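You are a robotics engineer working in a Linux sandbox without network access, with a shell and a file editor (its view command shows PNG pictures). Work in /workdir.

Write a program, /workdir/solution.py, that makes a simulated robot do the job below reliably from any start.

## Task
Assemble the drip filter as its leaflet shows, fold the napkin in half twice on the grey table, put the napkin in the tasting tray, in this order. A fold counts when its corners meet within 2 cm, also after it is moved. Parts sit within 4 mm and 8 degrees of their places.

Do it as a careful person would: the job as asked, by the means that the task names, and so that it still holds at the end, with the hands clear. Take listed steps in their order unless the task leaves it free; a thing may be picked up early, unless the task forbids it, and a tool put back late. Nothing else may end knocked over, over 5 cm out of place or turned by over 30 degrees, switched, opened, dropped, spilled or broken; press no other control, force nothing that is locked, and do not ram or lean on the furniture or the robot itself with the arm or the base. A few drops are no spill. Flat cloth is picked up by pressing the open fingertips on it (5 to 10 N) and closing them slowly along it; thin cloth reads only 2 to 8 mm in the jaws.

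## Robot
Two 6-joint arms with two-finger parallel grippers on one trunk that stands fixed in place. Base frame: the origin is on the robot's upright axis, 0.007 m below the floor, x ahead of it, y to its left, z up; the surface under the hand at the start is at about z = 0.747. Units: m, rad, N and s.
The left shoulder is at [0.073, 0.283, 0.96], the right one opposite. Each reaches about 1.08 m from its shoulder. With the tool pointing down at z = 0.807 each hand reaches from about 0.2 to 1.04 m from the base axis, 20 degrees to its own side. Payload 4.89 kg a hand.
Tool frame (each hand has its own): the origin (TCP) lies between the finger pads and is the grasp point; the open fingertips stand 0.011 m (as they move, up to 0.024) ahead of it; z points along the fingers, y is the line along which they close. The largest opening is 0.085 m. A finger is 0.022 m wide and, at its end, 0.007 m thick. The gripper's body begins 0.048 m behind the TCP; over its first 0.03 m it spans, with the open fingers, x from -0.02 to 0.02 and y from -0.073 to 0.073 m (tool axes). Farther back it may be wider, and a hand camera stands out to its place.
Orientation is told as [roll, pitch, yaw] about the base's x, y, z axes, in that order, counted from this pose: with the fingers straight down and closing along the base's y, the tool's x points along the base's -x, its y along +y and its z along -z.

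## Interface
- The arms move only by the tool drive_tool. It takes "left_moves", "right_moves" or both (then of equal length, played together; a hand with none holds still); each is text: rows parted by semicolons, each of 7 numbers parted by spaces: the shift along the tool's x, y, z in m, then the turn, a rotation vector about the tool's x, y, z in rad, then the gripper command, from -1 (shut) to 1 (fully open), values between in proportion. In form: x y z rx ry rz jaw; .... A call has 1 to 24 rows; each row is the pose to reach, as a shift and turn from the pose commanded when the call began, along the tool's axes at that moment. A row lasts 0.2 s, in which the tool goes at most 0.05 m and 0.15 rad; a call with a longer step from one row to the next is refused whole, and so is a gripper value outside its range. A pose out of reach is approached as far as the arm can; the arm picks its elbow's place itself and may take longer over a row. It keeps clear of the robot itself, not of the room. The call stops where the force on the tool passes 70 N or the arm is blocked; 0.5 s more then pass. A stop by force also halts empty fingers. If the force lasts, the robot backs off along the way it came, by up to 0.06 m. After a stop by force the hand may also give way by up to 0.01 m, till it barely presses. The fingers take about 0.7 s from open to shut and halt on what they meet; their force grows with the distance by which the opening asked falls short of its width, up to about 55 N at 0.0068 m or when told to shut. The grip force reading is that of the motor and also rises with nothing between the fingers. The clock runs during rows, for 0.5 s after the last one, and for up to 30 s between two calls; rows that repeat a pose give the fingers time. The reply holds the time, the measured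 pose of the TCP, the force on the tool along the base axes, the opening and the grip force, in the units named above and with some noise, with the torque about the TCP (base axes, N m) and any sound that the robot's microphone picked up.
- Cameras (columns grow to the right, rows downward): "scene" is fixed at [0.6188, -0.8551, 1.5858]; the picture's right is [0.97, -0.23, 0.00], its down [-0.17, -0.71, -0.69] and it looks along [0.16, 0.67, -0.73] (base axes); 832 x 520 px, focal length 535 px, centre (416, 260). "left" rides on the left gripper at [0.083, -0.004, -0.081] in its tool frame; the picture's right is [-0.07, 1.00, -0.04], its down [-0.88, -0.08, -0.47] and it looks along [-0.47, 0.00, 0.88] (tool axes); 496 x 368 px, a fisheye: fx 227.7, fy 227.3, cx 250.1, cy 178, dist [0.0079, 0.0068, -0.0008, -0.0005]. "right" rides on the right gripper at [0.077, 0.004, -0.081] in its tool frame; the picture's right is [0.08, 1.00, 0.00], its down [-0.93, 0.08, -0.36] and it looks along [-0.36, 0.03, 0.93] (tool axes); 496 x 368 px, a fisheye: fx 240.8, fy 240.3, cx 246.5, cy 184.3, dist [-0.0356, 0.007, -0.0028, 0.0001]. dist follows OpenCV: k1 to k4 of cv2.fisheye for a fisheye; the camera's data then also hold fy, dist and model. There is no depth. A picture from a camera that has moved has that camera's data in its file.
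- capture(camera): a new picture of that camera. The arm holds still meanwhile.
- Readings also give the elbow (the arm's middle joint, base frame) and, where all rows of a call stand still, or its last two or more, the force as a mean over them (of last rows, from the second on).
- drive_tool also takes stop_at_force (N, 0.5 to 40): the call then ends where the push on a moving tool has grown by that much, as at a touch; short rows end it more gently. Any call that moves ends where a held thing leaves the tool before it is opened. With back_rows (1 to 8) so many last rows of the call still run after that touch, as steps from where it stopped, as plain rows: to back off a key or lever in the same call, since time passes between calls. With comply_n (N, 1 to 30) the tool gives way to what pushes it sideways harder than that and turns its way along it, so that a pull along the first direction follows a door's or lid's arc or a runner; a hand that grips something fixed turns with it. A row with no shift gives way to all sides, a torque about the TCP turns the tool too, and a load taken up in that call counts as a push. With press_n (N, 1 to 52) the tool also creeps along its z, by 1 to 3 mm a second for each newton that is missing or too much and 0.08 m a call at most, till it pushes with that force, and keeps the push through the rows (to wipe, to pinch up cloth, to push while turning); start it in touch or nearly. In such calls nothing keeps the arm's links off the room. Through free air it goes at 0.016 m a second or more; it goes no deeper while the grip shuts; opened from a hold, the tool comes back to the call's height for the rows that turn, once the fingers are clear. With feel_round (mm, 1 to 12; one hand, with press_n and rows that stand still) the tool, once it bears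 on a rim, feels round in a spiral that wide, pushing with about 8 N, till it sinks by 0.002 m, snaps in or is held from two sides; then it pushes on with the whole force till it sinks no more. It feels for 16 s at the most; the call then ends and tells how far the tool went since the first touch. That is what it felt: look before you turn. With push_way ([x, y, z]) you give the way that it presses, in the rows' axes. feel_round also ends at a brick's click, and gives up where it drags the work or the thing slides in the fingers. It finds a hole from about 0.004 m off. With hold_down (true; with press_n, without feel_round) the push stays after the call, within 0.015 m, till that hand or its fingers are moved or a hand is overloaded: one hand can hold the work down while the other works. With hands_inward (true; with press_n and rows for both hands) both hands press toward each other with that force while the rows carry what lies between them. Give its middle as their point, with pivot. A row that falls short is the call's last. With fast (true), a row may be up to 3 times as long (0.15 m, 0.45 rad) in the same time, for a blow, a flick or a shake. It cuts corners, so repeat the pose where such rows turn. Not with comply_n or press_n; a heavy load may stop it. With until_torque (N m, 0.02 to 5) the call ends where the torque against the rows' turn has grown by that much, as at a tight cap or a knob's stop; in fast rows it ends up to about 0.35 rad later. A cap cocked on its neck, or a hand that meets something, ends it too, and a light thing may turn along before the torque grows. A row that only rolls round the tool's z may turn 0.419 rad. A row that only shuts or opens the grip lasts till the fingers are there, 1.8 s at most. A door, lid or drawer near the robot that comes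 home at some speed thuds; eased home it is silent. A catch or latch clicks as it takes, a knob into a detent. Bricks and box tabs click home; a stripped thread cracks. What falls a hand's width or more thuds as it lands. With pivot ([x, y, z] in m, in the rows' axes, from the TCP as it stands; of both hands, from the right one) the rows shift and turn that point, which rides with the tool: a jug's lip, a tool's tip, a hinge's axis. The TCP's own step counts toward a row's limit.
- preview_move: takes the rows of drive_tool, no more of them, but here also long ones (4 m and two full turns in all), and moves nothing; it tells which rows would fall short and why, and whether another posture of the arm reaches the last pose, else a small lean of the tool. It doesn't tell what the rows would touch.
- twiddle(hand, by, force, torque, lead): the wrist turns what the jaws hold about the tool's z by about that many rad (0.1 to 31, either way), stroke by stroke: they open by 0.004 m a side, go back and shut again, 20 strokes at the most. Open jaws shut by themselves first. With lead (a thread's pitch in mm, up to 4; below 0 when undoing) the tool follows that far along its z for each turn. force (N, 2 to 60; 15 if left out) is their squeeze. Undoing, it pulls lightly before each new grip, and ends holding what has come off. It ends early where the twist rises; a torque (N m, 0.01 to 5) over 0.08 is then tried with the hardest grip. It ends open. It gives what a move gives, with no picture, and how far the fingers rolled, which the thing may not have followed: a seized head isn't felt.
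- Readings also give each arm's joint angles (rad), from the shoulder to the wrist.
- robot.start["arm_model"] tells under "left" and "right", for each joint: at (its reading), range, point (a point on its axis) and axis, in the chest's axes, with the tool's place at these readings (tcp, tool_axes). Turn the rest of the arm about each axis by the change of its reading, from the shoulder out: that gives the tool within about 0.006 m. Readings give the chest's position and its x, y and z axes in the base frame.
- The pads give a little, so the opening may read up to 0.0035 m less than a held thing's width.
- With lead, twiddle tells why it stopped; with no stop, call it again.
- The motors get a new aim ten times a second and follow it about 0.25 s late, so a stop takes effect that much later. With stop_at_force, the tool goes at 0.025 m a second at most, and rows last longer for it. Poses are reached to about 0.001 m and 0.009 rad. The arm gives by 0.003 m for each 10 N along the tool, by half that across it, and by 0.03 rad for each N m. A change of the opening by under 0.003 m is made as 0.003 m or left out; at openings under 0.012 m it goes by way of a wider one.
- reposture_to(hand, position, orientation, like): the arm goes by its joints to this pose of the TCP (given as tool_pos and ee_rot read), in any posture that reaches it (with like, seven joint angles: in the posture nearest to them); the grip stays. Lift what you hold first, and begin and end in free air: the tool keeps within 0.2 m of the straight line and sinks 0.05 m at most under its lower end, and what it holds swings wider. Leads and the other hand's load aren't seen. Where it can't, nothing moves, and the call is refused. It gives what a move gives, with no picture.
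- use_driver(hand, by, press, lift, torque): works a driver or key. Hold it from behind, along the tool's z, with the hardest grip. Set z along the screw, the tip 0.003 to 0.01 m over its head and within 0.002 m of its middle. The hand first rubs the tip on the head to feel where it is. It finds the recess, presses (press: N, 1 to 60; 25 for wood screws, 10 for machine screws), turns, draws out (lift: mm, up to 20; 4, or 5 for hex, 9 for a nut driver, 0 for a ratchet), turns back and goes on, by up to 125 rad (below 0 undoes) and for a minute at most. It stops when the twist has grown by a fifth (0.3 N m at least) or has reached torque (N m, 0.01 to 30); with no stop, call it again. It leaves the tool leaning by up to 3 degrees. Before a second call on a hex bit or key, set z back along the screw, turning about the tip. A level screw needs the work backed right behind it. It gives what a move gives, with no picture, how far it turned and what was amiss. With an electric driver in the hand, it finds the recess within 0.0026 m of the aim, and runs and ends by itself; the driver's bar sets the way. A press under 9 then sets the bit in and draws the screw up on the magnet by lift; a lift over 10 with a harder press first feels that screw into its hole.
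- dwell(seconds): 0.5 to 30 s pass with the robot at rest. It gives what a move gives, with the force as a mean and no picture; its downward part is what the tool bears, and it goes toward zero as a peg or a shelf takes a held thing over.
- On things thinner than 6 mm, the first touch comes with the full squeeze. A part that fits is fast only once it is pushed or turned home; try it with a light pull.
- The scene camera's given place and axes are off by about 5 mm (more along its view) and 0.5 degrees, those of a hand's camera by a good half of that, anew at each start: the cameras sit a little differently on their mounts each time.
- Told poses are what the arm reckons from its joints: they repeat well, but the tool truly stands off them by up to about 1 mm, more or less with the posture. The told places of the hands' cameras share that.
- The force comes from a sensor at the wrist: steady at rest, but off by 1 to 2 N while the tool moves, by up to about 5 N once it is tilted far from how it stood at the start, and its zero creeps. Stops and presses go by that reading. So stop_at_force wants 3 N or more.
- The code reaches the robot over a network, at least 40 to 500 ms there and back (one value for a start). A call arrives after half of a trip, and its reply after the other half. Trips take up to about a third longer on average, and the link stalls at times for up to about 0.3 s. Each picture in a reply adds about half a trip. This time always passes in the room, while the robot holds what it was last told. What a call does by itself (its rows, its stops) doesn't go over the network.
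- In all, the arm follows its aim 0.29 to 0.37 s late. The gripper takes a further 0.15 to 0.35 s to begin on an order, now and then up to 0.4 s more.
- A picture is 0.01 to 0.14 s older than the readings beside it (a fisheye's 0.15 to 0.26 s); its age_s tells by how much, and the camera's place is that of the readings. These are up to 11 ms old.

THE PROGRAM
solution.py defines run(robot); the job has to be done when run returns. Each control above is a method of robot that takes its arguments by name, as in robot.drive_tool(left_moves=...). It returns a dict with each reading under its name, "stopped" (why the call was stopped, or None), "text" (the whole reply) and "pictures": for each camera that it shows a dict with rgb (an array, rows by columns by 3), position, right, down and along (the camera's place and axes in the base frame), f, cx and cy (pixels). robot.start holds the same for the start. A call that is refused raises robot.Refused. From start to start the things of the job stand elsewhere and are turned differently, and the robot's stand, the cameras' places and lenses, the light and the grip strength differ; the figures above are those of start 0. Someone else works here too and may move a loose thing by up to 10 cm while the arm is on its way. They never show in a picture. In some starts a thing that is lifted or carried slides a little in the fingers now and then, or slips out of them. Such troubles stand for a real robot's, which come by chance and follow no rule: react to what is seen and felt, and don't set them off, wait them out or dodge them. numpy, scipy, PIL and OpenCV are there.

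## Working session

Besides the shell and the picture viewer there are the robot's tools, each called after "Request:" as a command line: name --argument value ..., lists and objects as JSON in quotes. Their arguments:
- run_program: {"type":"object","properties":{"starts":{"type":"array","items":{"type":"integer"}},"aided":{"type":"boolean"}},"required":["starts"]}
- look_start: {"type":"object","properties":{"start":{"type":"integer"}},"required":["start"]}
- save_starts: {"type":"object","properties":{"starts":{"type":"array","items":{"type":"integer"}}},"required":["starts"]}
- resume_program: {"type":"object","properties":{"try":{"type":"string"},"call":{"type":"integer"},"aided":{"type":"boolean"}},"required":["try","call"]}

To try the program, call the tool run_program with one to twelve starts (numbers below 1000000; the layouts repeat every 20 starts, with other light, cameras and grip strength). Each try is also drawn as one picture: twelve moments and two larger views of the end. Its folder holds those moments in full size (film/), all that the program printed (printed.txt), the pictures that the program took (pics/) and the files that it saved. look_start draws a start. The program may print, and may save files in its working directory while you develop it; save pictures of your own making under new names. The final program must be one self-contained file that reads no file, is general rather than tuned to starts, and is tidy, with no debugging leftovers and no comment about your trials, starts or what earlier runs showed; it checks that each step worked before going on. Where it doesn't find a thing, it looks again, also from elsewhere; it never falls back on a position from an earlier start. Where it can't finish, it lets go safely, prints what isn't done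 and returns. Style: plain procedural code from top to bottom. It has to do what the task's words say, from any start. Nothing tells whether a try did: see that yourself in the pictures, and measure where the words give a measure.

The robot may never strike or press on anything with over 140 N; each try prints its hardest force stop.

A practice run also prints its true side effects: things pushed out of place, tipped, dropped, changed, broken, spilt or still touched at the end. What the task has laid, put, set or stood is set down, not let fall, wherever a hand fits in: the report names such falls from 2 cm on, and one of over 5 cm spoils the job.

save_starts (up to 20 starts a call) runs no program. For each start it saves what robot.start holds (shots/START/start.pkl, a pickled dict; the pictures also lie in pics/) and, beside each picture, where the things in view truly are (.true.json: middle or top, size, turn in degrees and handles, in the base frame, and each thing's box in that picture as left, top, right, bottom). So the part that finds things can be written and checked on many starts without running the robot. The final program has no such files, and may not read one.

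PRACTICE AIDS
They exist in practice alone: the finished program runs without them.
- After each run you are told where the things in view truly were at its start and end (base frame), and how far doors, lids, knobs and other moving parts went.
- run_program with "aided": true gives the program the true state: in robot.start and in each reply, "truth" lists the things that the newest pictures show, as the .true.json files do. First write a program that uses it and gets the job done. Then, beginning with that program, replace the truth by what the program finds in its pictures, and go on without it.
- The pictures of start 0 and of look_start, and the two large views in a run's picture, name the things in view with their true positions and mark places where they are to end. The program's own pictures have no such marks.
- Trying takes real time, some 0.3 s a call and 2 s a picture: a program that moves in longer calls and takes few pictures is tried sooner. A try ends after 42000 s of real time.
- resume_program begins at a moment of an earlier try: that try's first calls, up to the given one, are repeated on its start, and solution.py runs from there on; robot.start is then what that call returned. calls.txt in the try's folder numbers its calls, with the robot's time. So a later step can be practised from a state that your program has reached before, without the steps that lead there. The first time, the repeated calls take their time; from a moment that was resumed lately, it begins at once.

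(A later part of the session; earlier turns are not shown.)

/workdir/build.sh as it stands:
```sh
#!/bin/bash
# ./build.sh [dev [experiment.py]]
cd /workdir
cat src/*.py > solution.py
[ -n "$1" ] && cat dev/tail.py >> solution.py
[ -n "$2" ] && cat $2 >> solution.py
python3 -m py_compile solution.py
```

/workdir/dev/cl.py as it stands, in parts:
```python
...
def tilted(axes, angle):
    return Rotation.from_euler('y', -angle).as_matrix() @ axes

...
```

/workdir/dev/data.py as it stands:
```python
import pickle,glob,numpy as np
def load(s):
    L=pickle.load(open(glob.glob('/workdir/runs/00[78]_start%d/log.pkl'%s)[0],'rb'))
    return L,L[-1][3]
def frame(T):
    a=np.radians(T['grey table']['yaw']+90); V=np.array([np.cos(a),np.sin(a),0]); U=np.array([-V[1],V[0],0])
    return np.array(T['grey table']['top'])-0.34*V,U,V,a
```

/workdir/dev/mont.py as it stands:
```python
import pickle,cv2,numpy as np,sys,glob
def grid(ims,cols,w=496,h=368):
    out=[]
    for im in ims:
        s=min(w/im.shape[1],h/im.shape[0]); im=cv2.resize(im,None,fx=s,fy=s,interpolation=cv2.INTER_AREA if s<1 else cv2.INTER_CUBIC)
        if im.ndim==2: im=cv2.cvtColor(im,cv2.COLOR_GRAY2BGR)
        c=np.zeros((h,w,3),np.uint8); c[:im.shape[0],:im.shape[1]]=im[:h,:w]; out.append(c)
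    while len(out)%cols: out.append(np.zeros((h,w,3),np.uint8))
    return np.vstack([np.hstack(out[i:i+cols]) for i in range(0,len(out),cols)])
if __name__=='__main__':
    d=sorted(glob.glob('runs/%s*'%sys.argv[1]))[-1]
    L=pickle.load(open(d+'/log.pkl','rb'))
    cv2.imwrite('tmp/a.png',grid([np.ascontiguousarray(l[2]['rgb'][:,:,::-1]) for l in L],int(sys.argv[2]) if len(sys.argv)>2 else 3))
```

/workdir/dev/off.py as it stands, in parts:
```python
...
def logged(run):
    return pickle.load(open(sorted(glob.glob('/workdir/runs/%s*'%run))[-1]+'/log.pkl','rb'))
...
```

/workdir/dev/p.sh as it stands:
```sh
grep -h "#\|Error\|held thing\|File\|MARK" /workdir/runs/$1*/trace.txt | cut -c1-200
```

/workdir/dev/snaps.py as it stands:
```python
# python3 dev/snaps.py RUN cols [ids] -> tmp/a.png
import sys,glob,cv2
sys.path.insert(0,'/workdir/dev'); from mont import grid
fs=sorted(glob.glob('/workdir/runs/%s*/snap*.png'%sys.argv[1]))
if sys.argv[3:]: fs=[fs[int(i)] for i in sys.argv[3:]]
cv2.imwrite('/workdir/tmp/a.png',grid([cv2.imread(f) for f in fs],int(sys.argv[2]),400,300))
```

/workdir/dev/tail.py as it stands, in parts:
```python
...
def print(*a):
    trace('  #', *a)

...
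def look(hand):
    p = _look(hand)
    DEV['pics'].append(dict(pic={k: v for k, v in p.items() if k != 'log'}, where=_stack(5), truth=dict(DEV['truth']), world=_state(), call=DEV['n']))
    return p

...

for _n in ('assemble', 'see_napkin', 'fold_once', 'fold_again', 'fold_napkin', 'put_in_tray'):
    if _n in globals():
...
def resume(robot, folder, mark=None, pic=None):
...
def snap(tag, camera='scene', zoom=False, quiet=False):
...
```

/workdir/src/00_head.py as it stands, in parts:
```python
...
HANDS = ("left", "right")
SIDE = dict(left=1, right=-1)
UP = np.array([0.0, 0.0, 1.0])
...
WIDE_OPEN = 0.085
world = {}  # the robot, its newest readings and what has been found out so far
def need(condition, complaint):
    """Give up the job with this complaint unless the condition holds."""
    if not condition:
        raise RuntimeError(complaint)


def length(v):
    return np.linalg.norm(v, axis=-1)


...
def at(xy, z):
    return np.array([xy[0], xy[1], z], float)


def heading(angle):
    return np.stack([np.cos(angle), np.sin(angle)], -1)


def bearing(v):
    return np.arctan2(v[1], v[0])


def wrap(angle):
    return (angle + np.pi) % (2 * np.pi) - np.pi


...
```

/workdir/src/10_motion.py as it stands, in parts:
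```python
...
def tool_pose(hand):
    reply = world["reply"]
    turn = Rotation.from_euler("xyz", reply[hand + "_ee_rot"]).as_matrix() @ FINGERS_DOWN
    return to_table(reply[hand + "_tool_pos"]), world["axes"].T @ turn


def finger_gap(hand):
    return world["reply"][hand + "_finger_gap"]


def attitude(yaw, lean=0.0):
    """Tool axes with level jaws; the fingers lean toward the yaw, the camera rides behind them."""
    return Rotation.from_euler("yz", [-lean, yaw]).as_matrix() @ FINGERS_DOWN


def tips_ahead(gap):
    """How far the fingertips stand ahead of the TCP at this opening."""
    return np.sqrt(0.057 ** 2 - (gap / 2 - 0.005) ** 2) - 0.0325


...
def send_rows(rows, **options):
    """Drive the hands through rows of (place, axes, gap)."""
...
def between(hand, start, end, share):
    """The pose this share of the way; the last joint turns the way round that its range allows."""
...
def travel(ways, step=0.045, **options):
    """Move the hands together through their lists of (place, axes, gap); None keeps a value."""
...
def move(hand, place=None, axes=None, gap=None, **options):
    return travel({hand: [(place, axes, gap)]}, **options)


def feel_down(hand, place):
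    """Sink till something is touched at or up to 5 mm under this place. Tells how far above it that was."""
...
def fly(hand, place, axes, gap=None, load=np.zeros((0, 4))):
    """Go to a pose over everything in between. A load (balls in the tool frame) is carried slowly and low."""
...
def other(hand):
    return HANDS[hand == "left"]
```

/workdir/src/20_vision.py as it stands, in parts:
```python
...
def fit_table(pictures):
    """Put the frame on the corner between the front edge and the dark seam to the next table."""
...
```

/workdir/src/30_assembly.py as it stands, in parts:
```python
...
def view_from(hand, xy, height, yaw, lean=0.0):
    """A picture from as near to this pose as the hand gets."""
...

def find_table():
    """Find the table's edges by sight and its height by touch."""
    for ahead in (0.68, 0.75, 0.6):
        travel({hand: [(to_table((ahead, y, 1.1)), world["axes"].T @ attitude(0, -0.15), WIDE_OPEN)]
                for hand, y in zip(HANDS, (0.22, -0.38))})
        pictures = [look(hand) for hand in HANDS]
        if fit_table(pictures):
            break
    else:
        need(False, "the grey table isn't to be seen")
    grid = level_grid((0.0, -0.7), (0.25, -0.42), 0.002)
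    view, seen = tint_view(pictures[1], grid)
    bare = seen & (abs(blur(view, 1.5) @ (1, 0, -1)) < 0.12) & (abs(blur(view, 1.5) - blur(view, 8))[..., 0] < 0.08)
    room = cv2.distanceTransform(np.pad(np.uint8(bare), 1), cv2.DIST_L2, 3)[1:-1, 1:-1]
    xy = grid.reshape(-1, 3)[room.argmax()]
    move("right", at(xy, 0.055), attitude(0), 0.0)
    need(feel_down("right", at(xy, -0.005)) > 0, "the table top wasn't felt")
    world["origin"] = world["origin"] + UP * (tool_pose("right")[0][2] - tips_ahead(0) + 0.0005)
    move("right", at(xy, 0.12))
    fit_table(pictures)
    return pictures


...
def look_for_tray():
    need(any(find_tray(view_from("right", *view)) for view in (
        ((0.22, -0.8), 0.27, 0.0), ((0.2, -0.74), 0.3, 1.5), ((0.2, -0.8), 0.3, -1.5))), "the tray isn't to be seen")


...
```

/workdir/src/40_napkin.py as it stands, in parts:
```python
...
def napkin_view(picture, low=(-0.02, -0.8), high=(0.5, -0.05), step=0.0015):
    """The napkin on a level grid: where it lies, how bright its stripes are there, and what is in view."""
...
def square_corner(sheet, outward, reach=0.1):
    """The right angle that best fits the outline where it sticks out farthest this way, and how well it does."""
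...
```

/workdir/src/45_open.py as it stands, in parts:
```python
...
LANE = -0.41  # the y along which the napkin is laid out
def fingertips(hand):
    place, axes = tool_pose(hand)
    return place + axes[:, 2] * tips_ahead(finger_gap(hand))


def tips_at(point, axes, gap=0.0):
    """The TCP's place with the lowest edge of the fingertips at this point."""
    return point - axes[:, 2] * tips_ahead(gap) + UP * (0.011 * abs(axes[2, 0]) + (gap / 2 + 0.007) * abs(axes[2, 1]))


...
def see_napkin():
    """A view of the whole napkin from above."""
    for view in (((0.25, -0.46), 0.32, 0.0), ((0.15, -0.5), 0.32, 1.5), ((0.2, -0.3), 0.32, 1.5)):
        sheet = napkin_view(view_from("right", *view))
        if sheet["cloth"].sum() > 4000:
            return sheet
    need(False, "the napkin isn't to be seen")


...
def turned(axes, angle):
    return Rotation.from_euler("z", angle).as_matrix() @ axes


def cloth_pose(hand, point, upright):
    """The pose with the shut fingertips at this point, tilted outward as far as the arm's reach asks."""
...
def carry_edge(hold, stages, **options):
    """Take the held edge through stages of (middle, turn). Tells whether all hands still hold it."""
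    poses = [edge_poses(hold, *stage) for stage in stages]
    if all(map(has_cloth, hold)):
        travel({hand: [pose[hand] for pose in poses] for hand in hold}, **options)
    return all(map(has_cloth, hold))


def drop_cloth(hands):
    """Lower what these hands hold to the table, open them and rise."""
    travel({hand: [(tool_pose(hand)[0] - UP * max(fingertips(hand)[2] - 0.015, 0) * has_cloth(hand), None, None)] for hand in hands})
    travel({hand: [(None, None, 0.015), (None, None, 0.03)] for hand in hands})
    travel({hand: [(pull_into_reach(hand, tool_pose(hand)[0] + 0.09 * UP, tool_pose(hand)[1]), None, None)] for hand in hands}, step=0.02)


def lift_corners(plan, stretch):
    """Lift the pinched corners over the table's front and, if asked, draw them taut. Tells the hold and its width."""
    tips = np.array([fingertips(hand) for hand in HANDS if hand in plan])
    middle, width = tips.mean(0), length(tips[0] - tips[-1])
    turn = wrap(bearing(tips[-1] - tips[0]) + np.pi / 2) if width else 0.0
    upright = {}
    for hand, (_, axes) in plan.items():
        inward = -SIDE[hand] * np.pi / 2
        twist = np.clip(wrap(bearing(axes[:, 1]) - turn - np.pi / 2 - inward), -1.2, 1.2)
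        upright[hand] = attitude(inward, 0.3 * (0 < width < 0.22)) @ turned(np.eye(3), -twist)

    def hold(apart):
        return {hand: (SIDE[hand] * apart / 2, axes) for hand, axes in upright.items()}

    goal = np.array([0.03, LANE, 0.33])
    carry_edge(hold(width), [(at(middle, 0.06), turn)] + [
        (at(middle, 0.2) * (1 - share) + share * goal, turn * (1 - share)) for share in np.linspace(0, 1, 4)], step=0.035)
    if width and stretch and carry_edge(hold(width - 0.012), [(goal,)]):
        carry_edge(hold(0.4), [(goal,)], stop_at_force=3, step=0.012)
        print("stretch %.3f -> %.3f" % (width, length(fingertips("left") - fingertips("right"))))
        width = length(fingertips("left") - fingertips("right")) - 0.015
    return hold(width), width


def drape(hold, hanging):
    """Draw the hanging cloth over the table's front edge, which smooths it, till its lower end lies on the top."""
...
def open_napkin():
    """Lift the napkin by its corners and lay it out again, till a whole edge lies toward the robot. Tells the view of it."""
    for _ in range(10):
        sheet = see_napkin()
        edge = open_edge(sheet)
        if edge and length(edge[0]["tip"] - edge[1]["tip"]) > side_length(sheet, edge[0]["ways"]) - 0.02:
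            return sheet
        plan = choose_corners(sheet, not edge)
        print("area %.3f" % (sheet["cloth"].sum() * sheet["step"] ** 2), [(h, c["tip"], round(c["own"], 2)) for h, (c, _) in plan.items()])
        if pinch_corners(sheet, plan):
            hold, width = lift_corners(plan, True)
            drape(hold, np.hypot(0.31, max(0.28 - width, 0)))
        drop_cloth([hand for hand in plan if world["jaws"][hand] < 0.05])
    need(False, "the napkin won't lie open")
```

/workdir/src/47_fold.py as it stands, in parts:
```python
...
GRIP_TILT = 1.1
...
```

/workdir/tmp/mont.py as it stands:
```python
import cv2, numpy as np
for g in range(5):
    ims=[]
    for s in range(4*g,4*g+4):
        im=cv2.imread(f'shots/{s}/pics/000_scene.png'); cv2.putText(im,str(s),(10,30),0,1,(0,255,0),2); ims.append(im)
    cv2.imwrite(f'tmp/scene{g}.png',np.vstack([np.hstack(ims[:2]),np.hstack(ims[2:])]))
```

View /workdir/tmp/a.png

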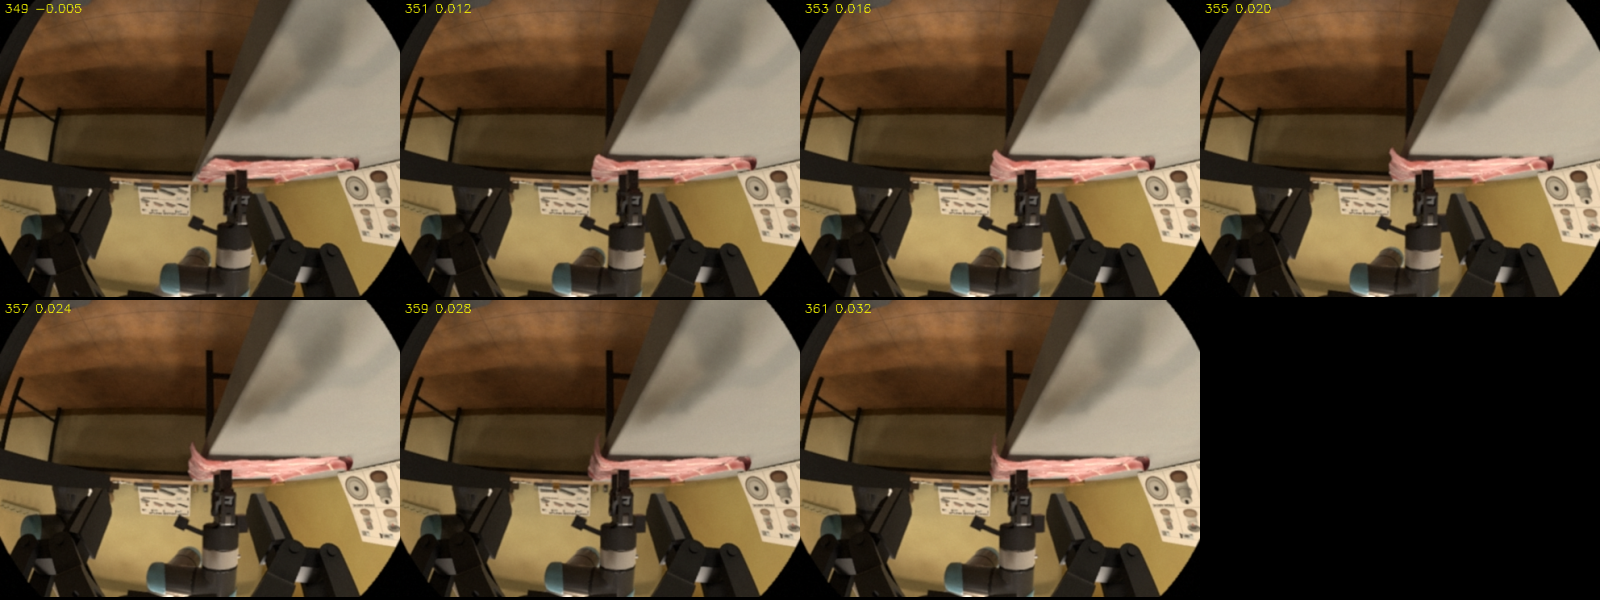

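```bash
cd /workdir && grep "^39[2-9]\|^40[0-9]" runs/032*/trace.txt | grep -v pic | cut -c1-120; python3 - <<'E'
import cv2,glob,numpy as np
fs=sorted(glob.glob('/workdir/runs/032*/snap*.png'))
a=[cv2.resize(cv2.imread(fs[i])[y:y+200,x:x+260],None,fx=2.2,fy=2.2,interpolation=cv2.INTER_CUBIC) for i,x,y in ((1,200,60),(2,100,110),(3,100,110),(4,180,100),(5,100,80),(6,170,60))]
cv2.imwrite('/workdir/tmp/a.png',np.vstack([np.hstack(a[:3]),np.hstack(a[3:])]))
E
```

```text
392 933s grip_edge<fold_again<wrapped R [-0.0489 -0.4415  0.0019] g0.0704 F[1.5, -4.0, 2.3] 
394 935s grip_edge<fold_again<wrapped R [-0.0129 -0.4426  0.034 ] g0.0495 F[1.5, -4.0, 2.1] 
395 938s grip_edge<fold_again<wrapped R [-0.0278 -0.4428  0.0154] g0.0020 F[2.1, -4.7, 5.1] 
397 941s grip_edge<fold_again<wrapped R [ 0.0509 -0.4414  0.213 ] g0.0020 F[0.7, -1.8, 0.3] 
398 943s carry_edge<fold_again<wrapped R [ 0.0398 -0.4097  0.3543] g0.0020 F[0.4, -0.5, -0.5] 
399 946s carry_edge<drape<fold_again R [ 0.04   -0.4111  0.0742] g0.0020 F[-0.2, -0.6, -0.2] 
400 949s carry_edge<drape<fold_again R [ 0.3133 -0.4095  0.0604] g0.0020 F[0.0, -0.3, -0.3] 
401 951s carry_edge<fold_again<wrapped R [ 0.2301 -0.411   0.1538] g0.0020 F[0.6, -0.5, -0.4] 
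404 954s fold_again<wrapped<fold_napkin R [ 0.1017 -0.4003  0.1186] g0.0020 F[0.8, -2.1, 1.1] 
405 958s fold_again<wrapped<fold_napkin R [ 0.0157 -0.4138  0.0282] g0.0020 F[0.9, -3.3, 2.4] 
407 960s fold_again<wrapped<fold_napkin R [-0.0256 -0.42    0.0433] g0.0253 F[1.2, -3.2, 1.9] 
408 961s drop_cloth<fold_again<wrapped R [-0.0254 -0.4199  0.0434] g0.0253 F[1.2, -3.2, 2.1] 
409 963s drop_cloth<fold_again<wrapped R [-0.0254 -0.4199  0.0434] g0.0299 F[1.1, -3.1, 1.9] 
```

View /workdir/tmp/a.png

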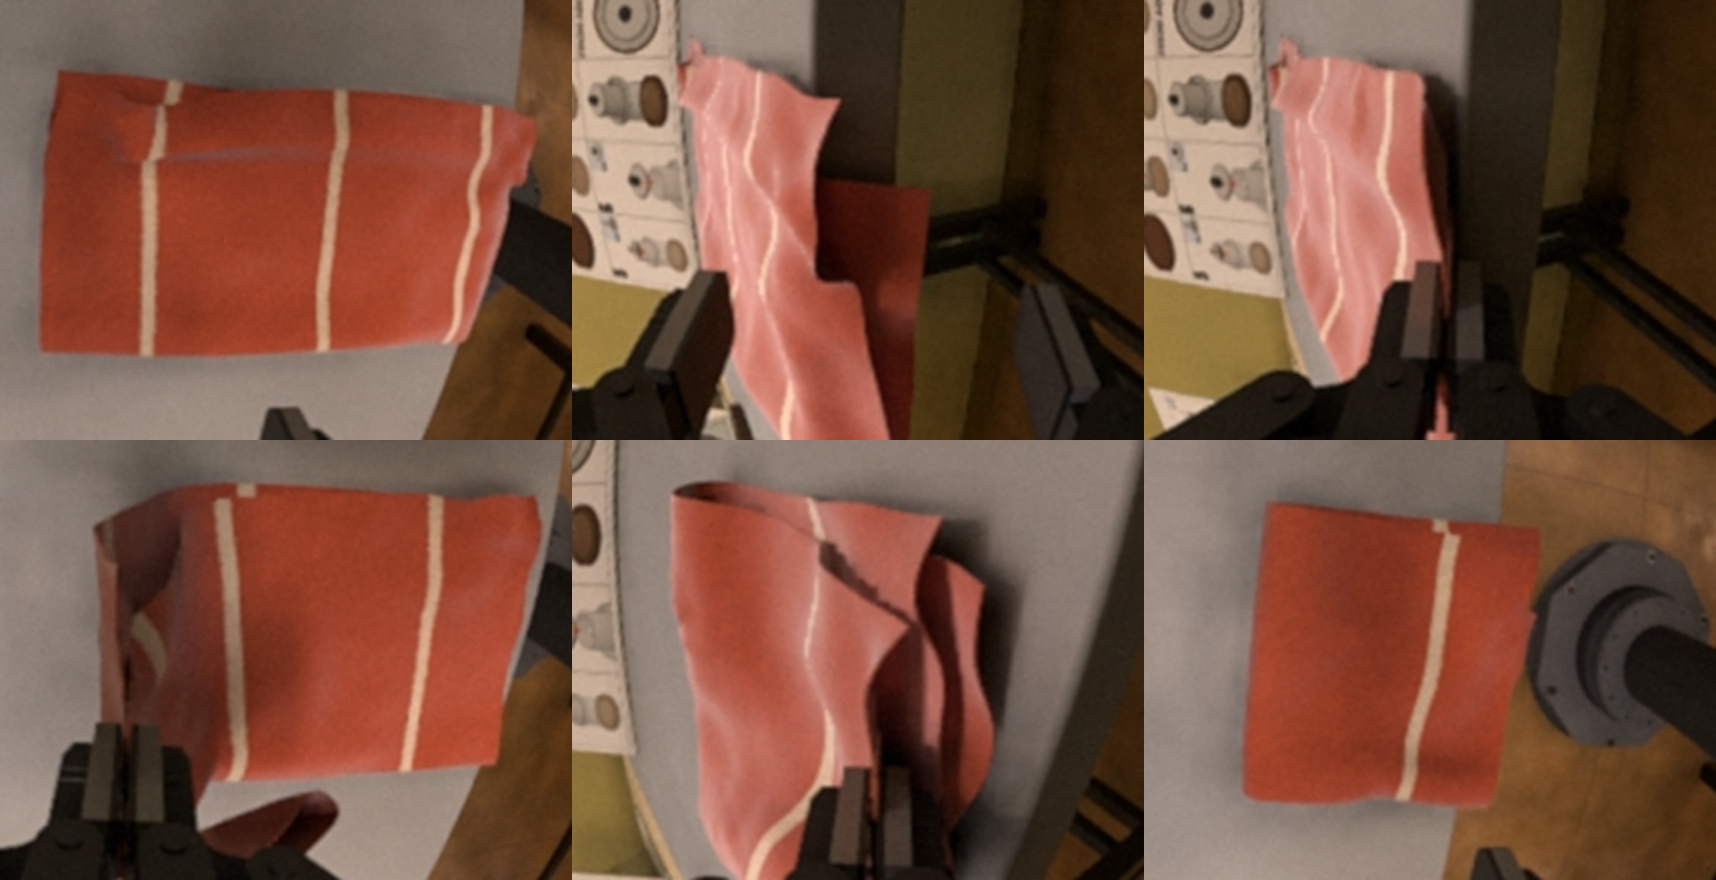

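```bash
cd /workdir && cp src/47_fold.py dev/old_fold2.py && python3 - <<'E'
s=open('src/30_assembly.py').read()
s=s.replace('''def find_table():''','''def feel_front():
    """Set the frame exactly on the table's front edge by touching it with both hands."""
    touches = []
    for hand, y in zip(HANDS, (-0.2, -0.5)):
        fly(hand, tips_at(np.array([-0.024, y, -0.012]), attitude(0)), attitude(0), 0.0)
        need(move(hand, tool_pose(hand)[0] + (0.028, 0, 0), stop_at_force=3.5, step=0.003), "the table's edge wasn't felt")
        touches.append(at(fingertips(hand) + (0.011, 0, 0), 0))
        travel({hand: [(touches[-1] + (-0.025, 0, z), None, None) for z in (0.012, 0.12)]})
    print("front", touches)
    line = touches[0] - touches[1]
    world["origin"] = world["origin"] + world["axes"] @ (touches[0] - line * touches[0][1] / line[1])
    world["axes"] = turned(world["axes"], bearing(line) - np.pi / 2)


def find_table():''')
s=s.replace('''    fit_table(pictures)
    return pictures''','''    fit_table(pictures)
    feel_front()
    return pictures''')
open('src/30_assembly.py','w').write(s)
s=open('src/45_open.py').read()
s=s.replace('''def lift_corners(plan, stretch):
    """Lift the pinched corners over the table's front and, if asked, draw them taut. Tells the hold and its width."""''','''def lift_corners(plan):
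    """Lift the pinched corners over the table's front and draw them taut. Tells the hold and its width."""''')
s=s.replace('if width and stretch and','if width and').replace('lift_corners(plan, True)','lift_corners(plan)')
s=s.replace('''Tells the view of it."""''','''Tells that edge's ends."""''').replace('            return sheet\n        plan','            return np.array([corner["tip"] for corner in edge])\n        plan')
open('src/45_open.py','w').write(s)
open('src/47_fold.py','w').write('''# ---------------------------------------------------------------- folding the napkin

# A pinch from above gathers the cloth and lifts only its top layer. So to fold and carry the napkin,
# an edge is slid out over the table's front and gripped by its faces, one finger above the other.
GRIP_LANE = -0.36
GRIP_LINE = -0.002  # the fingertips' x in that grip


def nosing(hand, tilt, turn=0.0):
    """A hand's axes in that grip, tilted by so much from straight down toward the table's back."""
    return Rotation.from_euler("yz", [-tilt, turn]).as_matrix() @ attitude(-SIDE[hand] * np.pi / 2)


def lower_finger_at(point, axes, gap):
    """The pose in which the lower finger's pad ends at this point."""
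    return point - axes[:, 2] * tips_ahead(gap) + axes[:, 1] * np.sign(axes[2, 1]) * gap / 2, axes, gap


def slide(xy, yaw, goal, goal_yaw):
    """Press the open fingers lightly on the napkin there, and slide it along with them."""
    place = tips_at(at(xy, 0.002), attitude(yaw), WIDE_OPEN)
    fly("right", place + 0.025 * UP, attitude(yaw), WIDE_OPEN)
    feel_down("right", place)
    start = (*tool_pose("right"), WIDE_OPEN)
    end = (at(goal, start[0][2]), attitude(goal_yaw), WIDE_OPEN)
    count = min(24, 3 + int(length(end[0] - start[0]) / 0.007 + abs(goal_yaw - yaw) / 0.06))
    send_rows({"right": [between("right", start, end, share) for share in np.linspace(0, 1, count)]}, press_n=3)
    move("right", tool_pose("right")[0] + 0.05 * UP)


def slide_edge(edge, x, behind, yaw=0.0):
    """Slide the napkin, pressed this far behind an edge, till that edge lies along the table's front at this x."""
    turn = wrap(bearing(edge[1] - edge[0]) + np.pi / 2)
    slide(edge.mean(0) + behind * heading(turn), yaw + turn, (x + behind, GRIP_LANE), yaw - 0.06 * turn)


def near_edge():
    """The ends of the napkin's near edge, seen from close by."""
    sheet = napkin_view(view_from("right", (0.07, GRIP_LANE), 0.14, 0.0), (-0.01, -0.65), (0.2, -0.1), 0.001)
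    return np.array([square_corner(sheet, side * 0.75 * np.pi, 0.08)["tip"] for side in (1, -1)])


def grip_edge(lines, overhang):
    """Come up under the overhanging edge with each hand at its y, shut the fingers on it and lift. Tells whether it is held."""
    def poses(stages):
        return {hand: [lower_finger_at((x, y, z), nosing(hand, tilt), gap) for x, z, gap in stages] for hand, y in lines.items()}

    tilt, below = 1.1 if len(lines) == 1 else 1.0, -overhang - 0.007
    for hand, (pose,) in poses([(below - 0.005, 0.05, 0.06)]).items():
        fly(hand, *pose)
    travel(poses([(below - 0.005, below, 0.06)]), step=0.03)
    travel(poses([(GRIP_LINE, below, 0.06)]), step=0.008)
    for hand in lines: snap("approach", hand, True)
    travel(poses([(GRIP_LINE, 0.002, 0.05)]), step=0.008)
    travel(poses([(GRIP_LINE, 0.003, gap) for gap in np.linspace(0.045, 0, 10)]))
    for hand in lines: snap("shut %.4f" % finger_gap(hand), hand, True)
    travel({hand: [cloth_pose(hand, np.array([x, y, z]), nosing(hand, tilt)) for x, z, tilt in ((0.01, 0.05, 0.95), (0.06, 0.19, 0.45))]
            for hand, y in lines.items()}, step=0.028)
    return all(map(has_cloth, lines))


def fold_over(edge, hands, inset, overhang, side):
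    """Lift the napkin by its near edge, lay its other end on the table and this edge onto that end."""
    print("edge", edge.ravel())
    slide_edge(edge, -overhang, 0.06)
    lines = {hand: GRIP_LANE + SIDE[hand] * (length(edge[1] - edge[0]) / 2 - inset) for hand in hands}
    hold = {hand: (y - GRIP_LANE - SIDE[hand] * 0.002, nosing(hand, 0)) for hand, y in lines.items()}
    if (grip_edge(lines, overhang) and carry_edge(hold, [((0.04, LANE, 0.33),)]) and drape(hold, side - overhang + 0.02)
            and carry_edge(hold, [((0.23, LANE, 0.13),)], step=0.025)):
        targets = {}
        for hand in hands:
            end = square_corner(napkin_view(look(hand), (-0.02, -0.75), (0.2, -0.15), 0.001), SIDE[hand] * 0.75 * np.pi, 0.08)
            across, deep = end["ways"][::SIDE[hand]]
            targets[hand] = (end["tip"] + (inset + 0.001) * across + (overhang + GRIP_LINE) * deep, deep)
            print(hand, "end", end["tip"], deep, end["own"])
        travel({hand: [cloth_pose(hand, at(xy + short * deep, z), nosing(hand, tilt, bearing(deep)))
                       for short, z, tilt in ((0.09, 0.1, 0.5), (0.02, 0.05, 0.9), (0, 0.02, 0.9), (0, 0.008, 0.9))]
                for hand, (xy, deep) in targets.items()}, step=0.012)
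        for hand in lines: snap("down", hand, True)
        travel({hand: [lower_finger_at(fingertips(hand) + at(-back * deep, back / 10), tool_pose(hand)[1], gap)
                       for back, gap in ((0, 0.008), (0, 0.016), (0, 0.025), (overhang + 0.015, 0.025))]
                for hand, (_, deep) in targets.items()}, step=0.01)
    drop_cloth(hands)


def four_corners(sheet):
    """The folded napkin's corners: near left, near right, far right and far left."""
    corners = np.array([square_corner(sheet, angle * np.pi)["tip"] for angle in (0.75, -0.75, -0.25, 0.25)])
    print("sides", length(corners - np.roll(corners, -1, 0)))
    snap("folded", "right")
    return corners


def fold_napkin():
    slide_edge(open_napkin(), 0.02, 0.09)
    edge = near_edge()
    side = length(edge[1] - edge[0])
    fold_over(edge, HANDS[::-1], 0.03, 0.019, side)
    slide_edge(four_corners(see_napkin())[[3, 0]], 0.02, side / 2, np.pi / 2)
    fold_over(near_edge(), ("right",), 0.065, 0.026, side)
    return four_corners(see_napkin())


def put_in_tray(corners):
    hand, overhang = "right", 0.028
    look_for_tray()
    middle, yaw, size = world["tray"]
    print(world["tray"])
    slide_edge(corners[:2], -overhang, 0.065)
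    grip_edge({hand: GRIP_LANE}, overhang)
    home = GRIP_LINE + overhang - length(corners[2] - corners[1]) / 2
    travel({hand: [cloth_pose(hand, at(middle + ahead * heading(yaw), z), nosing(hand, tilt, yaw)) for ahead, z, tilt in (
        (size / 2 + 0.02, 0.2, 0.5), (size / 2 + 0.02, 0.15, 0.5), (0.03, 0.07, 0.75), (home + 0.005, 0.04, 0.75), (home, 0.016, 0.75))]}, step=0.02)
    place, axes = tool_pose(hand)
    move(hand, place + 0.008 * UP, gap=0.022)
    move(hand, place + 0.01 * UP - 0.07 * axes[:, 2], step=0.01)
    view_from("right", (0.22, -0.8), 0.27, 0.0)
    snap("end", "right")


''')
t=open('dev/tail.py').read()
t=t.replace("'fold_once', 'fold_again', ","'fold_over', ")
open('dev/tail.py','w').write(t)
E
cat > dev/e8.py <<'E'

def experiment(robot):
    resume(robot, '022_start21', mark='fold_back0')
    drop_cloth(HANDS)
    feel_front()
    put_in_tray(fold_napkin())
E
./build.sh dev dev/e8.py
```

```text
(no output)
```

Request:
resume_program --try "022_start21" --call 339 --aided true

```text
start 21: the program ran to its end; ended at 1029 s after 113 calls; force stops 0; side effects: none; picture: runs/034_start21/film.png
truly, at the start (base frame, m): coaster middle [0.883, -0.217, 0.745], turned 8.0 degrees; tasting glass middle [0.803, 0.074, 0.78], turned 91.0 degrees; filter plate middle [0.649, -0.033, 0.747], turned 79.0 degrees; filter cup middle [0.793, -0.008, 0.765], turned 93.0 degrees; filter press middle [1.009, -0.011, 0.759], turned 173.0 degrees; filter lid middle [0.739, -0.179, 0.753], turned 1.0 degrees; napkin middle [0.768, -0.386, 0.752], its own corners [[0.743, -0.342, 0.738], [0.806, -0.292, 0.746], [0.874, -0.362, 0.738], [0.673, -0.476, 0.738]], 33% lying open; grey table top [0.897, -0.352, 0.738], turned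 -99.0 degrees; tasting tray top [0.75, -0.667, 0.742], turned -92.0 degrees; tasting tray middle [0.75, -0.667, 0.751], turned -92.0 degrees; tower lid middle [0.715, 0.188, 0.752], turned -91.0 degrees
truly, at the end (base frame, m): coaster middle [0.867, 0.071, 0.745], turned -10.0 degrees; tasting glass middle [0.868, 0.071, 0.786], turned 103.0 degrees; filter plate middle [0.868, 0.071, 0.831], turned 95.0 degrees; filter cup middle [0.868, 0.07, 0.857], turned 69.0 degrees; filter lid middle [0.868, 0.069, 0.892], turned 20.0 degrees; napkin middle [0.747, -0.665, 0.747], its own corners [[0.672, -0.686, 0.745], [0.669, -0.678, 0.745], [0.667, -0.744, 0.743], [0.677, -0.748, 0.743]], 26% lying open; grey table top [0.897, -0.352, 0.738], turned -99.0 degrees; tasting tray top [0.75, -0.667, 0.743], turned -92.0 degrees; tasting tray middle [0.75, -0.667, 0.751], turned -92.0 degrees
```

```bash
cd /workdir; bash dev/p.sh 034; python3 dev/snaps.py 034 4
```

```text
  # front [array([-0.0023, -0.1989,  0.    ]), array([-0.0032, -0.5   ,  0.    ])]
MARK fold_napkin0 351 [[289, -653, 6], [280, -331, 3], [46, -331, 0], [51, -657, 0]]
MARK see_napkin0 351 [[289, -653, 6], [280, -331, 3], [46, -331, 0], [51, -657, 0]]
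  # edge 0.333 side 0.327 True 1.0 1.0
MARK fold_over0 361 [[249, -530, 5], [258, -212, 3], [24, -197, 0], [15, -522, 0]]
  # edge [ 0.0217 -0.1918  0.0148 -0.5303]
  # approach 371 [[222, -523, 5], [218, -203, 3], [-13, -195, -9], [-10, -521, -16]] 0.83 top 23
  # approach 372 [[222, -523, 5], [218, -203, 3], [-13, -195, -9], [-10, -521, -16]] 0.83 top 23
  # shut 0.0011 375 [[222, -523, 6], [217, -201, 3], [-16, -197, 13], [-19, -516, 13]] 0.85 top 23
  # shut 0.0015 376 [[222, -523, 6], [217, -201, 3], [-16, -197, 13], [-19, -516, 13]] 0.85 top 23
  # drape (np.float64(0.3295836592181097), -0.41, np.float64(0.057222222222222244))
  # right end [ 0.0249 -0.5593] [ 0.9958 -0.0919] 1.0
  # left end [ 0.0423 -0.2342] [ 0.9994 -0.0332] 1.0
  # down 386 [[31, -560, 8], [45, -233, 1], [45, -242, 24], [29, -546, 24]] 0.49 top 25
  # down 387 [[31, -560, 8], [45, -233, 1], [45, -242, 24], [29, -546, 24]] 0.49 top 25
MARK see_napkin1 391 [[30, -560, 8], [45, -233, 1], [46, -233, 2], [28, -555, 12]]
  # sides [0.3267 0.1639 0.3354 0.1602]
  # folded 397 [[30, -560, 8], [45, -233, 1], [46, -233, 2], [28, -555, 12]] 0.5 top 16
MARK fold_over1 403 [[350, -443, 7], [22, -449, 1], [22, -448, 2], [347, -443, 11]]
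  # edge [ 0.0198 -0.2842  0.0218 -0.4501]
  # approach 411 [[305, -441, 7], [-24, -442, -10], [-23, -441, -8], [302, -441, 11]] 0.5 top 15
  # shut 0.0020 414 [[305, -441, 7], [-27, -441, 3], [-27, -440, 6], [302, -441, 11]] 0.5 top 16
  # drape (np.float64(0.33258365921810973), -0.41, np.float64(0.035))
  # right end [ 0.038  -0.4976] [0.9996 0.0299] 0.8294117647058824
  # down 423 [[43, -435, 5], [37, -429, 4], [35, -493, 16], [48, -499, 2]] 0.25 top 30
MARK see_napkin2 427 [[42, -435, 2], [36, -428, 2], [34, -493, 0], [48, -499, 0]]
  # sides [0.1603 0.1588 0.1614 0.1571]
  # folded 431 [[42, -435, 2], [36, -428, 2], [34, -493, 0], [48, -499, 0]] 0.25 top 21
MARK put_in_tray0 431 [[42, -435, 2], [36, -428, 2], [34, -493, 0], [48, -499, 0]]
  # (array([ 0.255 , -0.8054]), np.float64(0.12914742544846503), 0.21630041301250458)
  # approach 441 [[-17, -380, -2], [-23, -374, -3], [-23, -441, -4], [-10, -445, -2]] 0.25 top 20
  # shut 0.0029 444 [[-16, -382, 14], [-22, -376, 17], [-28, -439, 4], [-15, -443, 0]] 0.25 top 22
  # end 452 [[181, -837, 7], [176, -830, 7], [185, -895, 5], [195, -897, 5]] 0.26 top 26
MARK end 452 [[181, -837, 7], [176, -830, 7], [185, -895, 5], [195, -897, 5]]
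```

View /workdir/tmp/a.png

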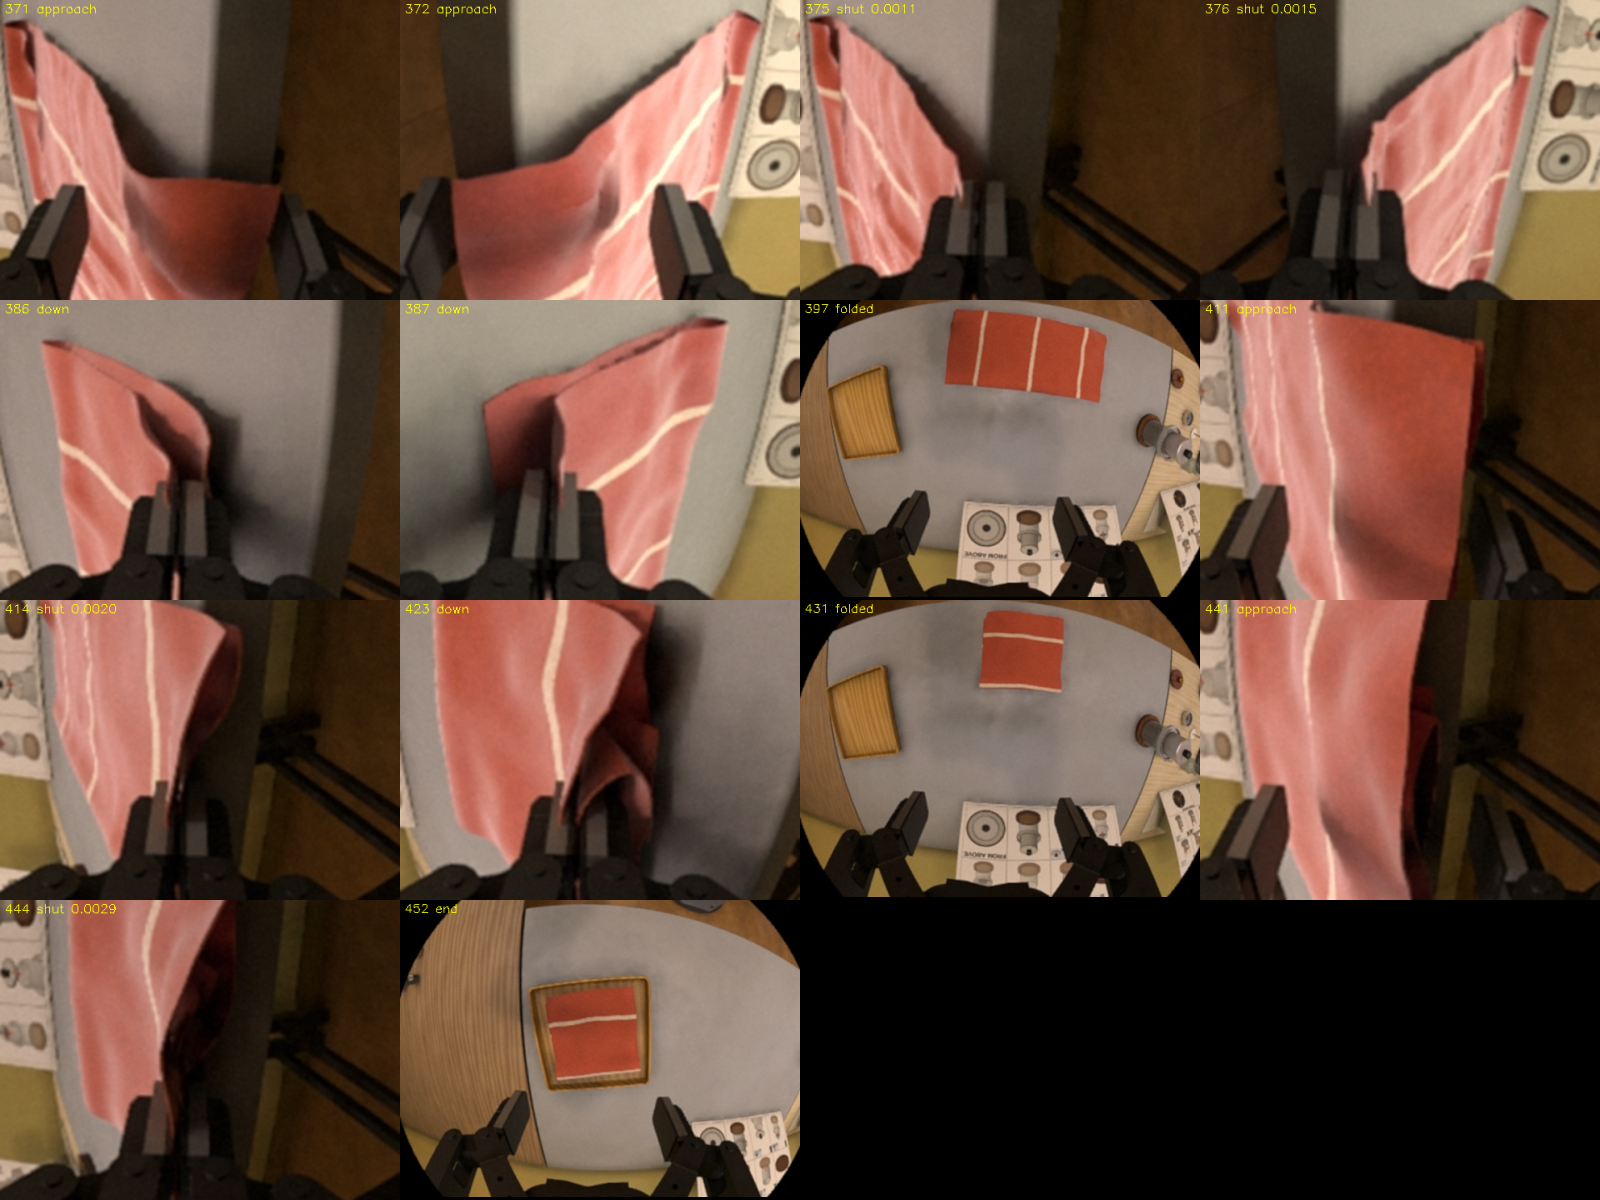

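```bash
cd /workdir; python3 - <<'E'
exec(open('/workdir/dev/off.py').read())
L=logged('034')
for i,l in enumerate(L): print(i,l['call'],l['where'])
ims=[cv2.resize(L[i]['pic']['rgb'][:,:,::-1],None,fx=1.7,fy=1.7,interpolation=cv2.INTER_CUBIC) for i in (5,6)]
cv2.imwrite('/workdir/tmp/a.png',np.hstack(ims))
E
```

```text
0 355 view_from<see_napkin<wrapped<open_napkin<fold_napkin
1 361 view_from<near_edge<fold_napkin<wrapped<experiment
2 382 fold_over<wrapped<fold_napkin<wrapped<experiment
3 383 fold_over<wrapped<fold_napkin<wrapped<experiment
4 396 view_from<see_napkin<wrapped<fold_napkin<wrapped
5 403 view_from<near_edge<fold_napkin<wrapped<experiment
6 420 fold_over<wrapped<fold_napkin<wrapped<experiment
7 430 view_from<see_napkin<wrapped<fold_napkin<wrapped
8 433 view_from<<genexpr><look_for_tray<put_in_tray<wrapped
9 451 view_from<put_in_tray<wrapped<experiment
```

View /workdir/tmp/a.png

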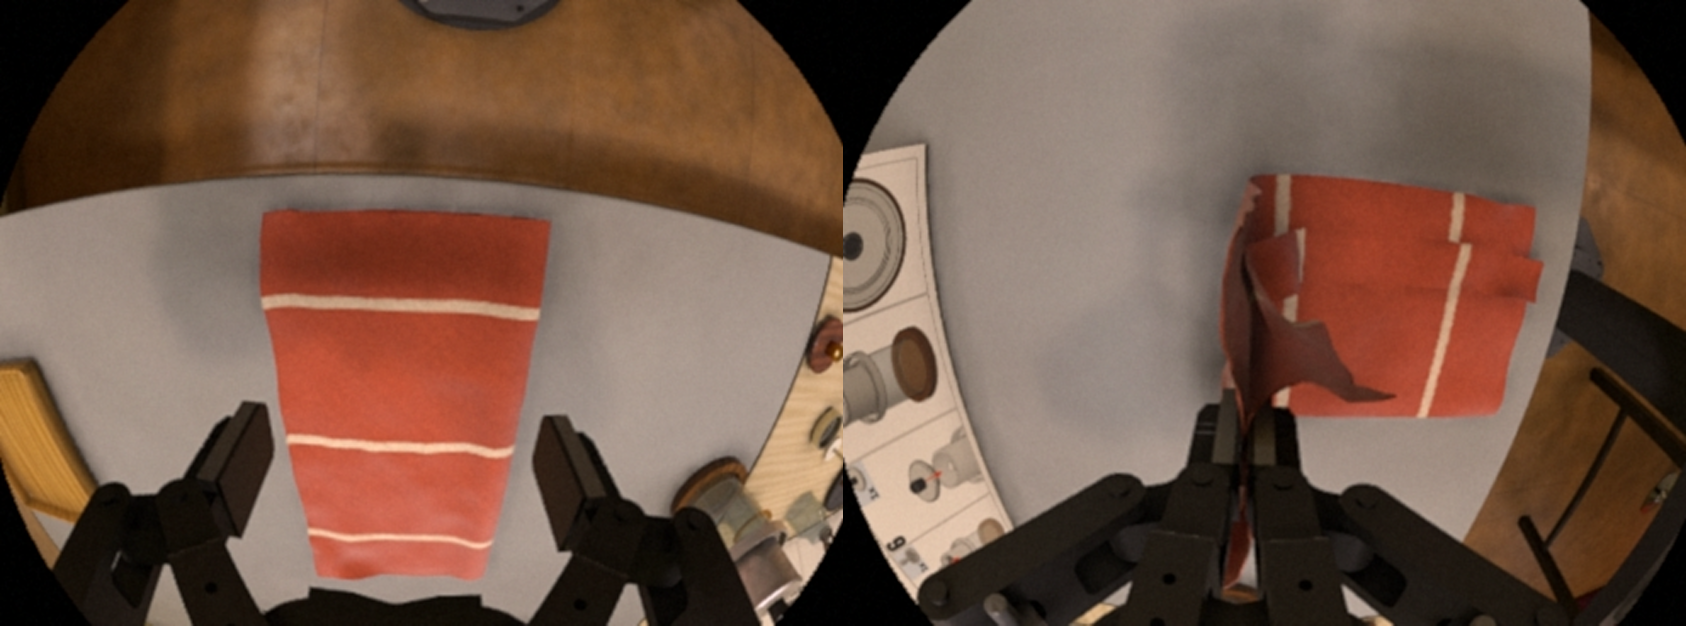

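```bash
cd /workdir && python3 - <<'E'
s=open('src/47_fold.py').read()
a=s.index('def nosing'); b=s.index('def lower_finger_at')
s=s[:a]+'''def tilted(axes, tilt, turn=0.0):
    """These axes tilted by so much from straight down toward the table's back, and then turned."""
    return Rotation.from_euler("yz", [-tilt, turn]).as_matrix() @ axes


def edge_hold(hand, aside, splay=0.0):
    """How a hand holds an edge this far left of its middle, with the fingers turned by the splay."""
    return aside, tilted(tilted(attitude(-SIDE[hand] * np.pi / 2), GRIP_TILT, splay), -GRIP_TILT)


'''+s[b:]
s=s.replace("GRIP_LINE = -0.002  # the fingertips' x in that grip\n","GRIP_LINE = -0.002  # the fingertips' x in that grip\nGRIP_TILT = 1.0\nINSET = 0.02  # how far from its ends an edge is gripped for a fold\n")
a=s.index('def grip_edge'); b=s.index('def four_corners')
s=s[:a]+'''def grip_line(axes):
    """How near to the table's front the middle of the lower fingertip may come."""
    return GRIP_LINE - 0.011 * abs(tilted(axes, GRIP_TILT)[0, 0])


def grip_edge(hold, overhang):
    """Come up under the overhanging edge, shut the fingers on it and lift. Tells whether it is held."""
    def poses(stages):
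        return {hand: [lower_finger_at((grip_line(axes) + x, GRIP_LANE + aside, z), tilted(axes, GRIP_TILT), gap)
                       for x, z, gap in stages] for hand, (aside, axes) in hold.items()}

    below = -overhang - 0.007
    for hand, (pose,) in poses([(below, 0.05, 0.06)]).items():
        fly(hand, *pose)
    travel(poses([(below, below, 0.06)]), step=0.03)
    travel(poses([(0, below, 0.06), (0, 0.002, 0.05)]), step=0.008)
    travel(poses([(0, 0.003, gap) for gap in np.linspace(0.045, 0, 10)]))
    for hand in hold: snap("shut %.4f" % finger_gap(hand), hand, True)
    travel({hand: [cloth_pose(hand, np.array([x, GRIP_LANE + 0.98 * aside, z]), tilted(axes, tilt))
                   for x, z, tilt in ((0.01, 0.05, 0.95), (0.06, 0.19, 0.45))] for hand, (aside, axes) in hold.items()}, step=0.028)
    return all(map(has_cloth, hold))


def fold_over(edge, overhang, side):
    """Lift the napkin by its near edge, lay its other end on the table and this edge onto that end."""
    print("edge", edge.ravel())
    slide_edge(edge, -overhang, 0.06)
    aside = length(edge[1] - edge[0]) / 2 - INSET
    hold = dict(right=edge_hold("right", -aside), left=edge_hold("left", aside, -0.3 * (aside < 0.1)))
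    slack = {hand: (0.98 * aside, axes) for hand, (aside, axes) in hold.items()}
    if (grip_edge(hold, overhang) and carry_edge(slack, [((0.04, LANE, 0.33),)]) and drape(slack, side - overhang + 0.02)
            and carry_edge(slack, [((0.23, LANE, 0.13),)], step=0.025)):
        ends = [square_corner(napkin_view(look(hand), (-0.02, -0.75), (0.2, -0.15), 0.001), SIDE[hand] * 0.75 * np.pi, 0.08) for hand in HANDS]
        line = ends[1]["tip"] - ends[0]["tip"]
        turn = bearing(line) + np.pi / 2
        print("ends", [(e["tip"], round(e["own"], 2)) for e in ends], length(line))
        travel({hand: [cloth_pose(hand, at(ends[0]["tip"] + line / 2, z) + turned((overhang + grip_line(axes) + short, aside, 0), turn), tilted(axes, tilt, turn))
                       for short, z, tilt in ((0.09, 0.1, 0.5), (0.02, 0.05, 0.9), (0, 0.02, 0.9), (0, 0.008, 0.9))]
                for hand, (aside, axes) in slack.items()}, step=0.012)
        for hand in hold: snap("down", hand, True)
        travel({hand: [lower_finger_at(fingertips(hand) + at(-back * heading(turn), back / 10), tool_pose(hand)[1], gap)
                       for back, gap in ((0, 0.008), (0, 0.016), (0, 0.025), (overhang + 0.015, 0.025))] for hand in hold}, step=0.01)
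    drop_cloth(hold)


'''+s[b:]
s=s.replace('fold_over(edge, HANDS[::-1], 0.03, 0.019, side)','fold_over(edge, 0.019, side)').replace('fold_over(near_edge(), ("right",), 0.065, 0.026, side)','fold_over(near_edge(), 0.023, side)')
s=s.replace('grip_edge({hand: GRIP_LANE}, overhang)','grip_edge({hand: edge_hold(hand, -0.015)}, overhang)').replace('at(middle + ahead * heading(yaw), z), nosing(hand, tilt, yaw)','at(middle, z) + turned((ahead, -0.015, 0), yaw), tilted(attitude(np.pi / 2), tilt, yaw)').replace('"right", 0.028','"right", 0.026')
open('src/47_fold.py','w').write(s)
E
cat > dev/e13.py <<'E'

def experiment(robot):
    resume(robot, '034_start21', mark='fold_over1')
    fold_over(near_edge(), 0.023, 0.33)
    put_in_tray(four_corners(see_napkin()))
E
./build.sh dev dev/e13.py
```

```text
(no output)
```

Request:
resume_program --try "034_start21" --call 403 --aided true

```text
start 21: the program ran to its end; ended at 1042 s after 54 calls; force stops 0; side effects: none; picture: runs/035_start21/film.png
truly, at the start (base frame, m): coaster middle [0.883, -0.217, 0.745], turned 8.0 degrees; tasting glass middle [0.803, 0.074, 0.78], turned 91.0 degrees; filter plate middle [0.649, -0.033, 0.747], turned 79.0 degrees; filter cup middle [0.793, -0.008, 0.765], turned 93.0 degrees; filter press middle [1.009, -0.011, 0.759], turned 173.0 degrees; filter lid middle [0.739, -0.179, 0.753], turned 1.0 degrees; napkin middle [0.768, -0.386, 0.752], its own corners [[0.743, -0.342, 0.738], [0.806, -0.292, 0.746], [0.874, -0.362, 0.738], [0.673, -0.476, 0.738]], 33% lying open; grey table top [0.897, -0.352, 0.738], turned -99.0 degrees; tasting tray top [0.75, -0.667, 0.742], turned -92.0 degrees; tasting tray middle [0.75, -0.667, 0.751], turned -92.0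 degrees; tower lid middle [0.715, 0.188, 0.752], turned -91.0 degrees
truly, at the end (base frame, m): coaster middle [0.867, 0.071, 0.745], turned -10.0 degrees; tasting glass middle [0.868, 0.071, 0.786], turned 103.0 degrees; filter plate middle [0.868, 0.071, 0.831], turned 95.0 degrees; filter cup middle [0.868, 0.07, 0.857], turned 69.0 degrees; filter lid middle [0.868, 0.069, 0.892], turned 20.0 degrees; napkin middle [0.747, -0.674, 0.747], its own corners [[0.665, -0.74, 0.745], [0.664, -0.747, 0.745], [0.663, -0.745, 0.746], [0.67, -0.748, 0.743]], 26% lying open; grey table top [0.897, -0.352, 0.738], turned -99.0 degrees; tasting tray top [0.75, -0.667, 0.743], turned -92.0 degrees; tasting tray middle [0.75, -0.667, 0.751], turned -92.0 degrees
```

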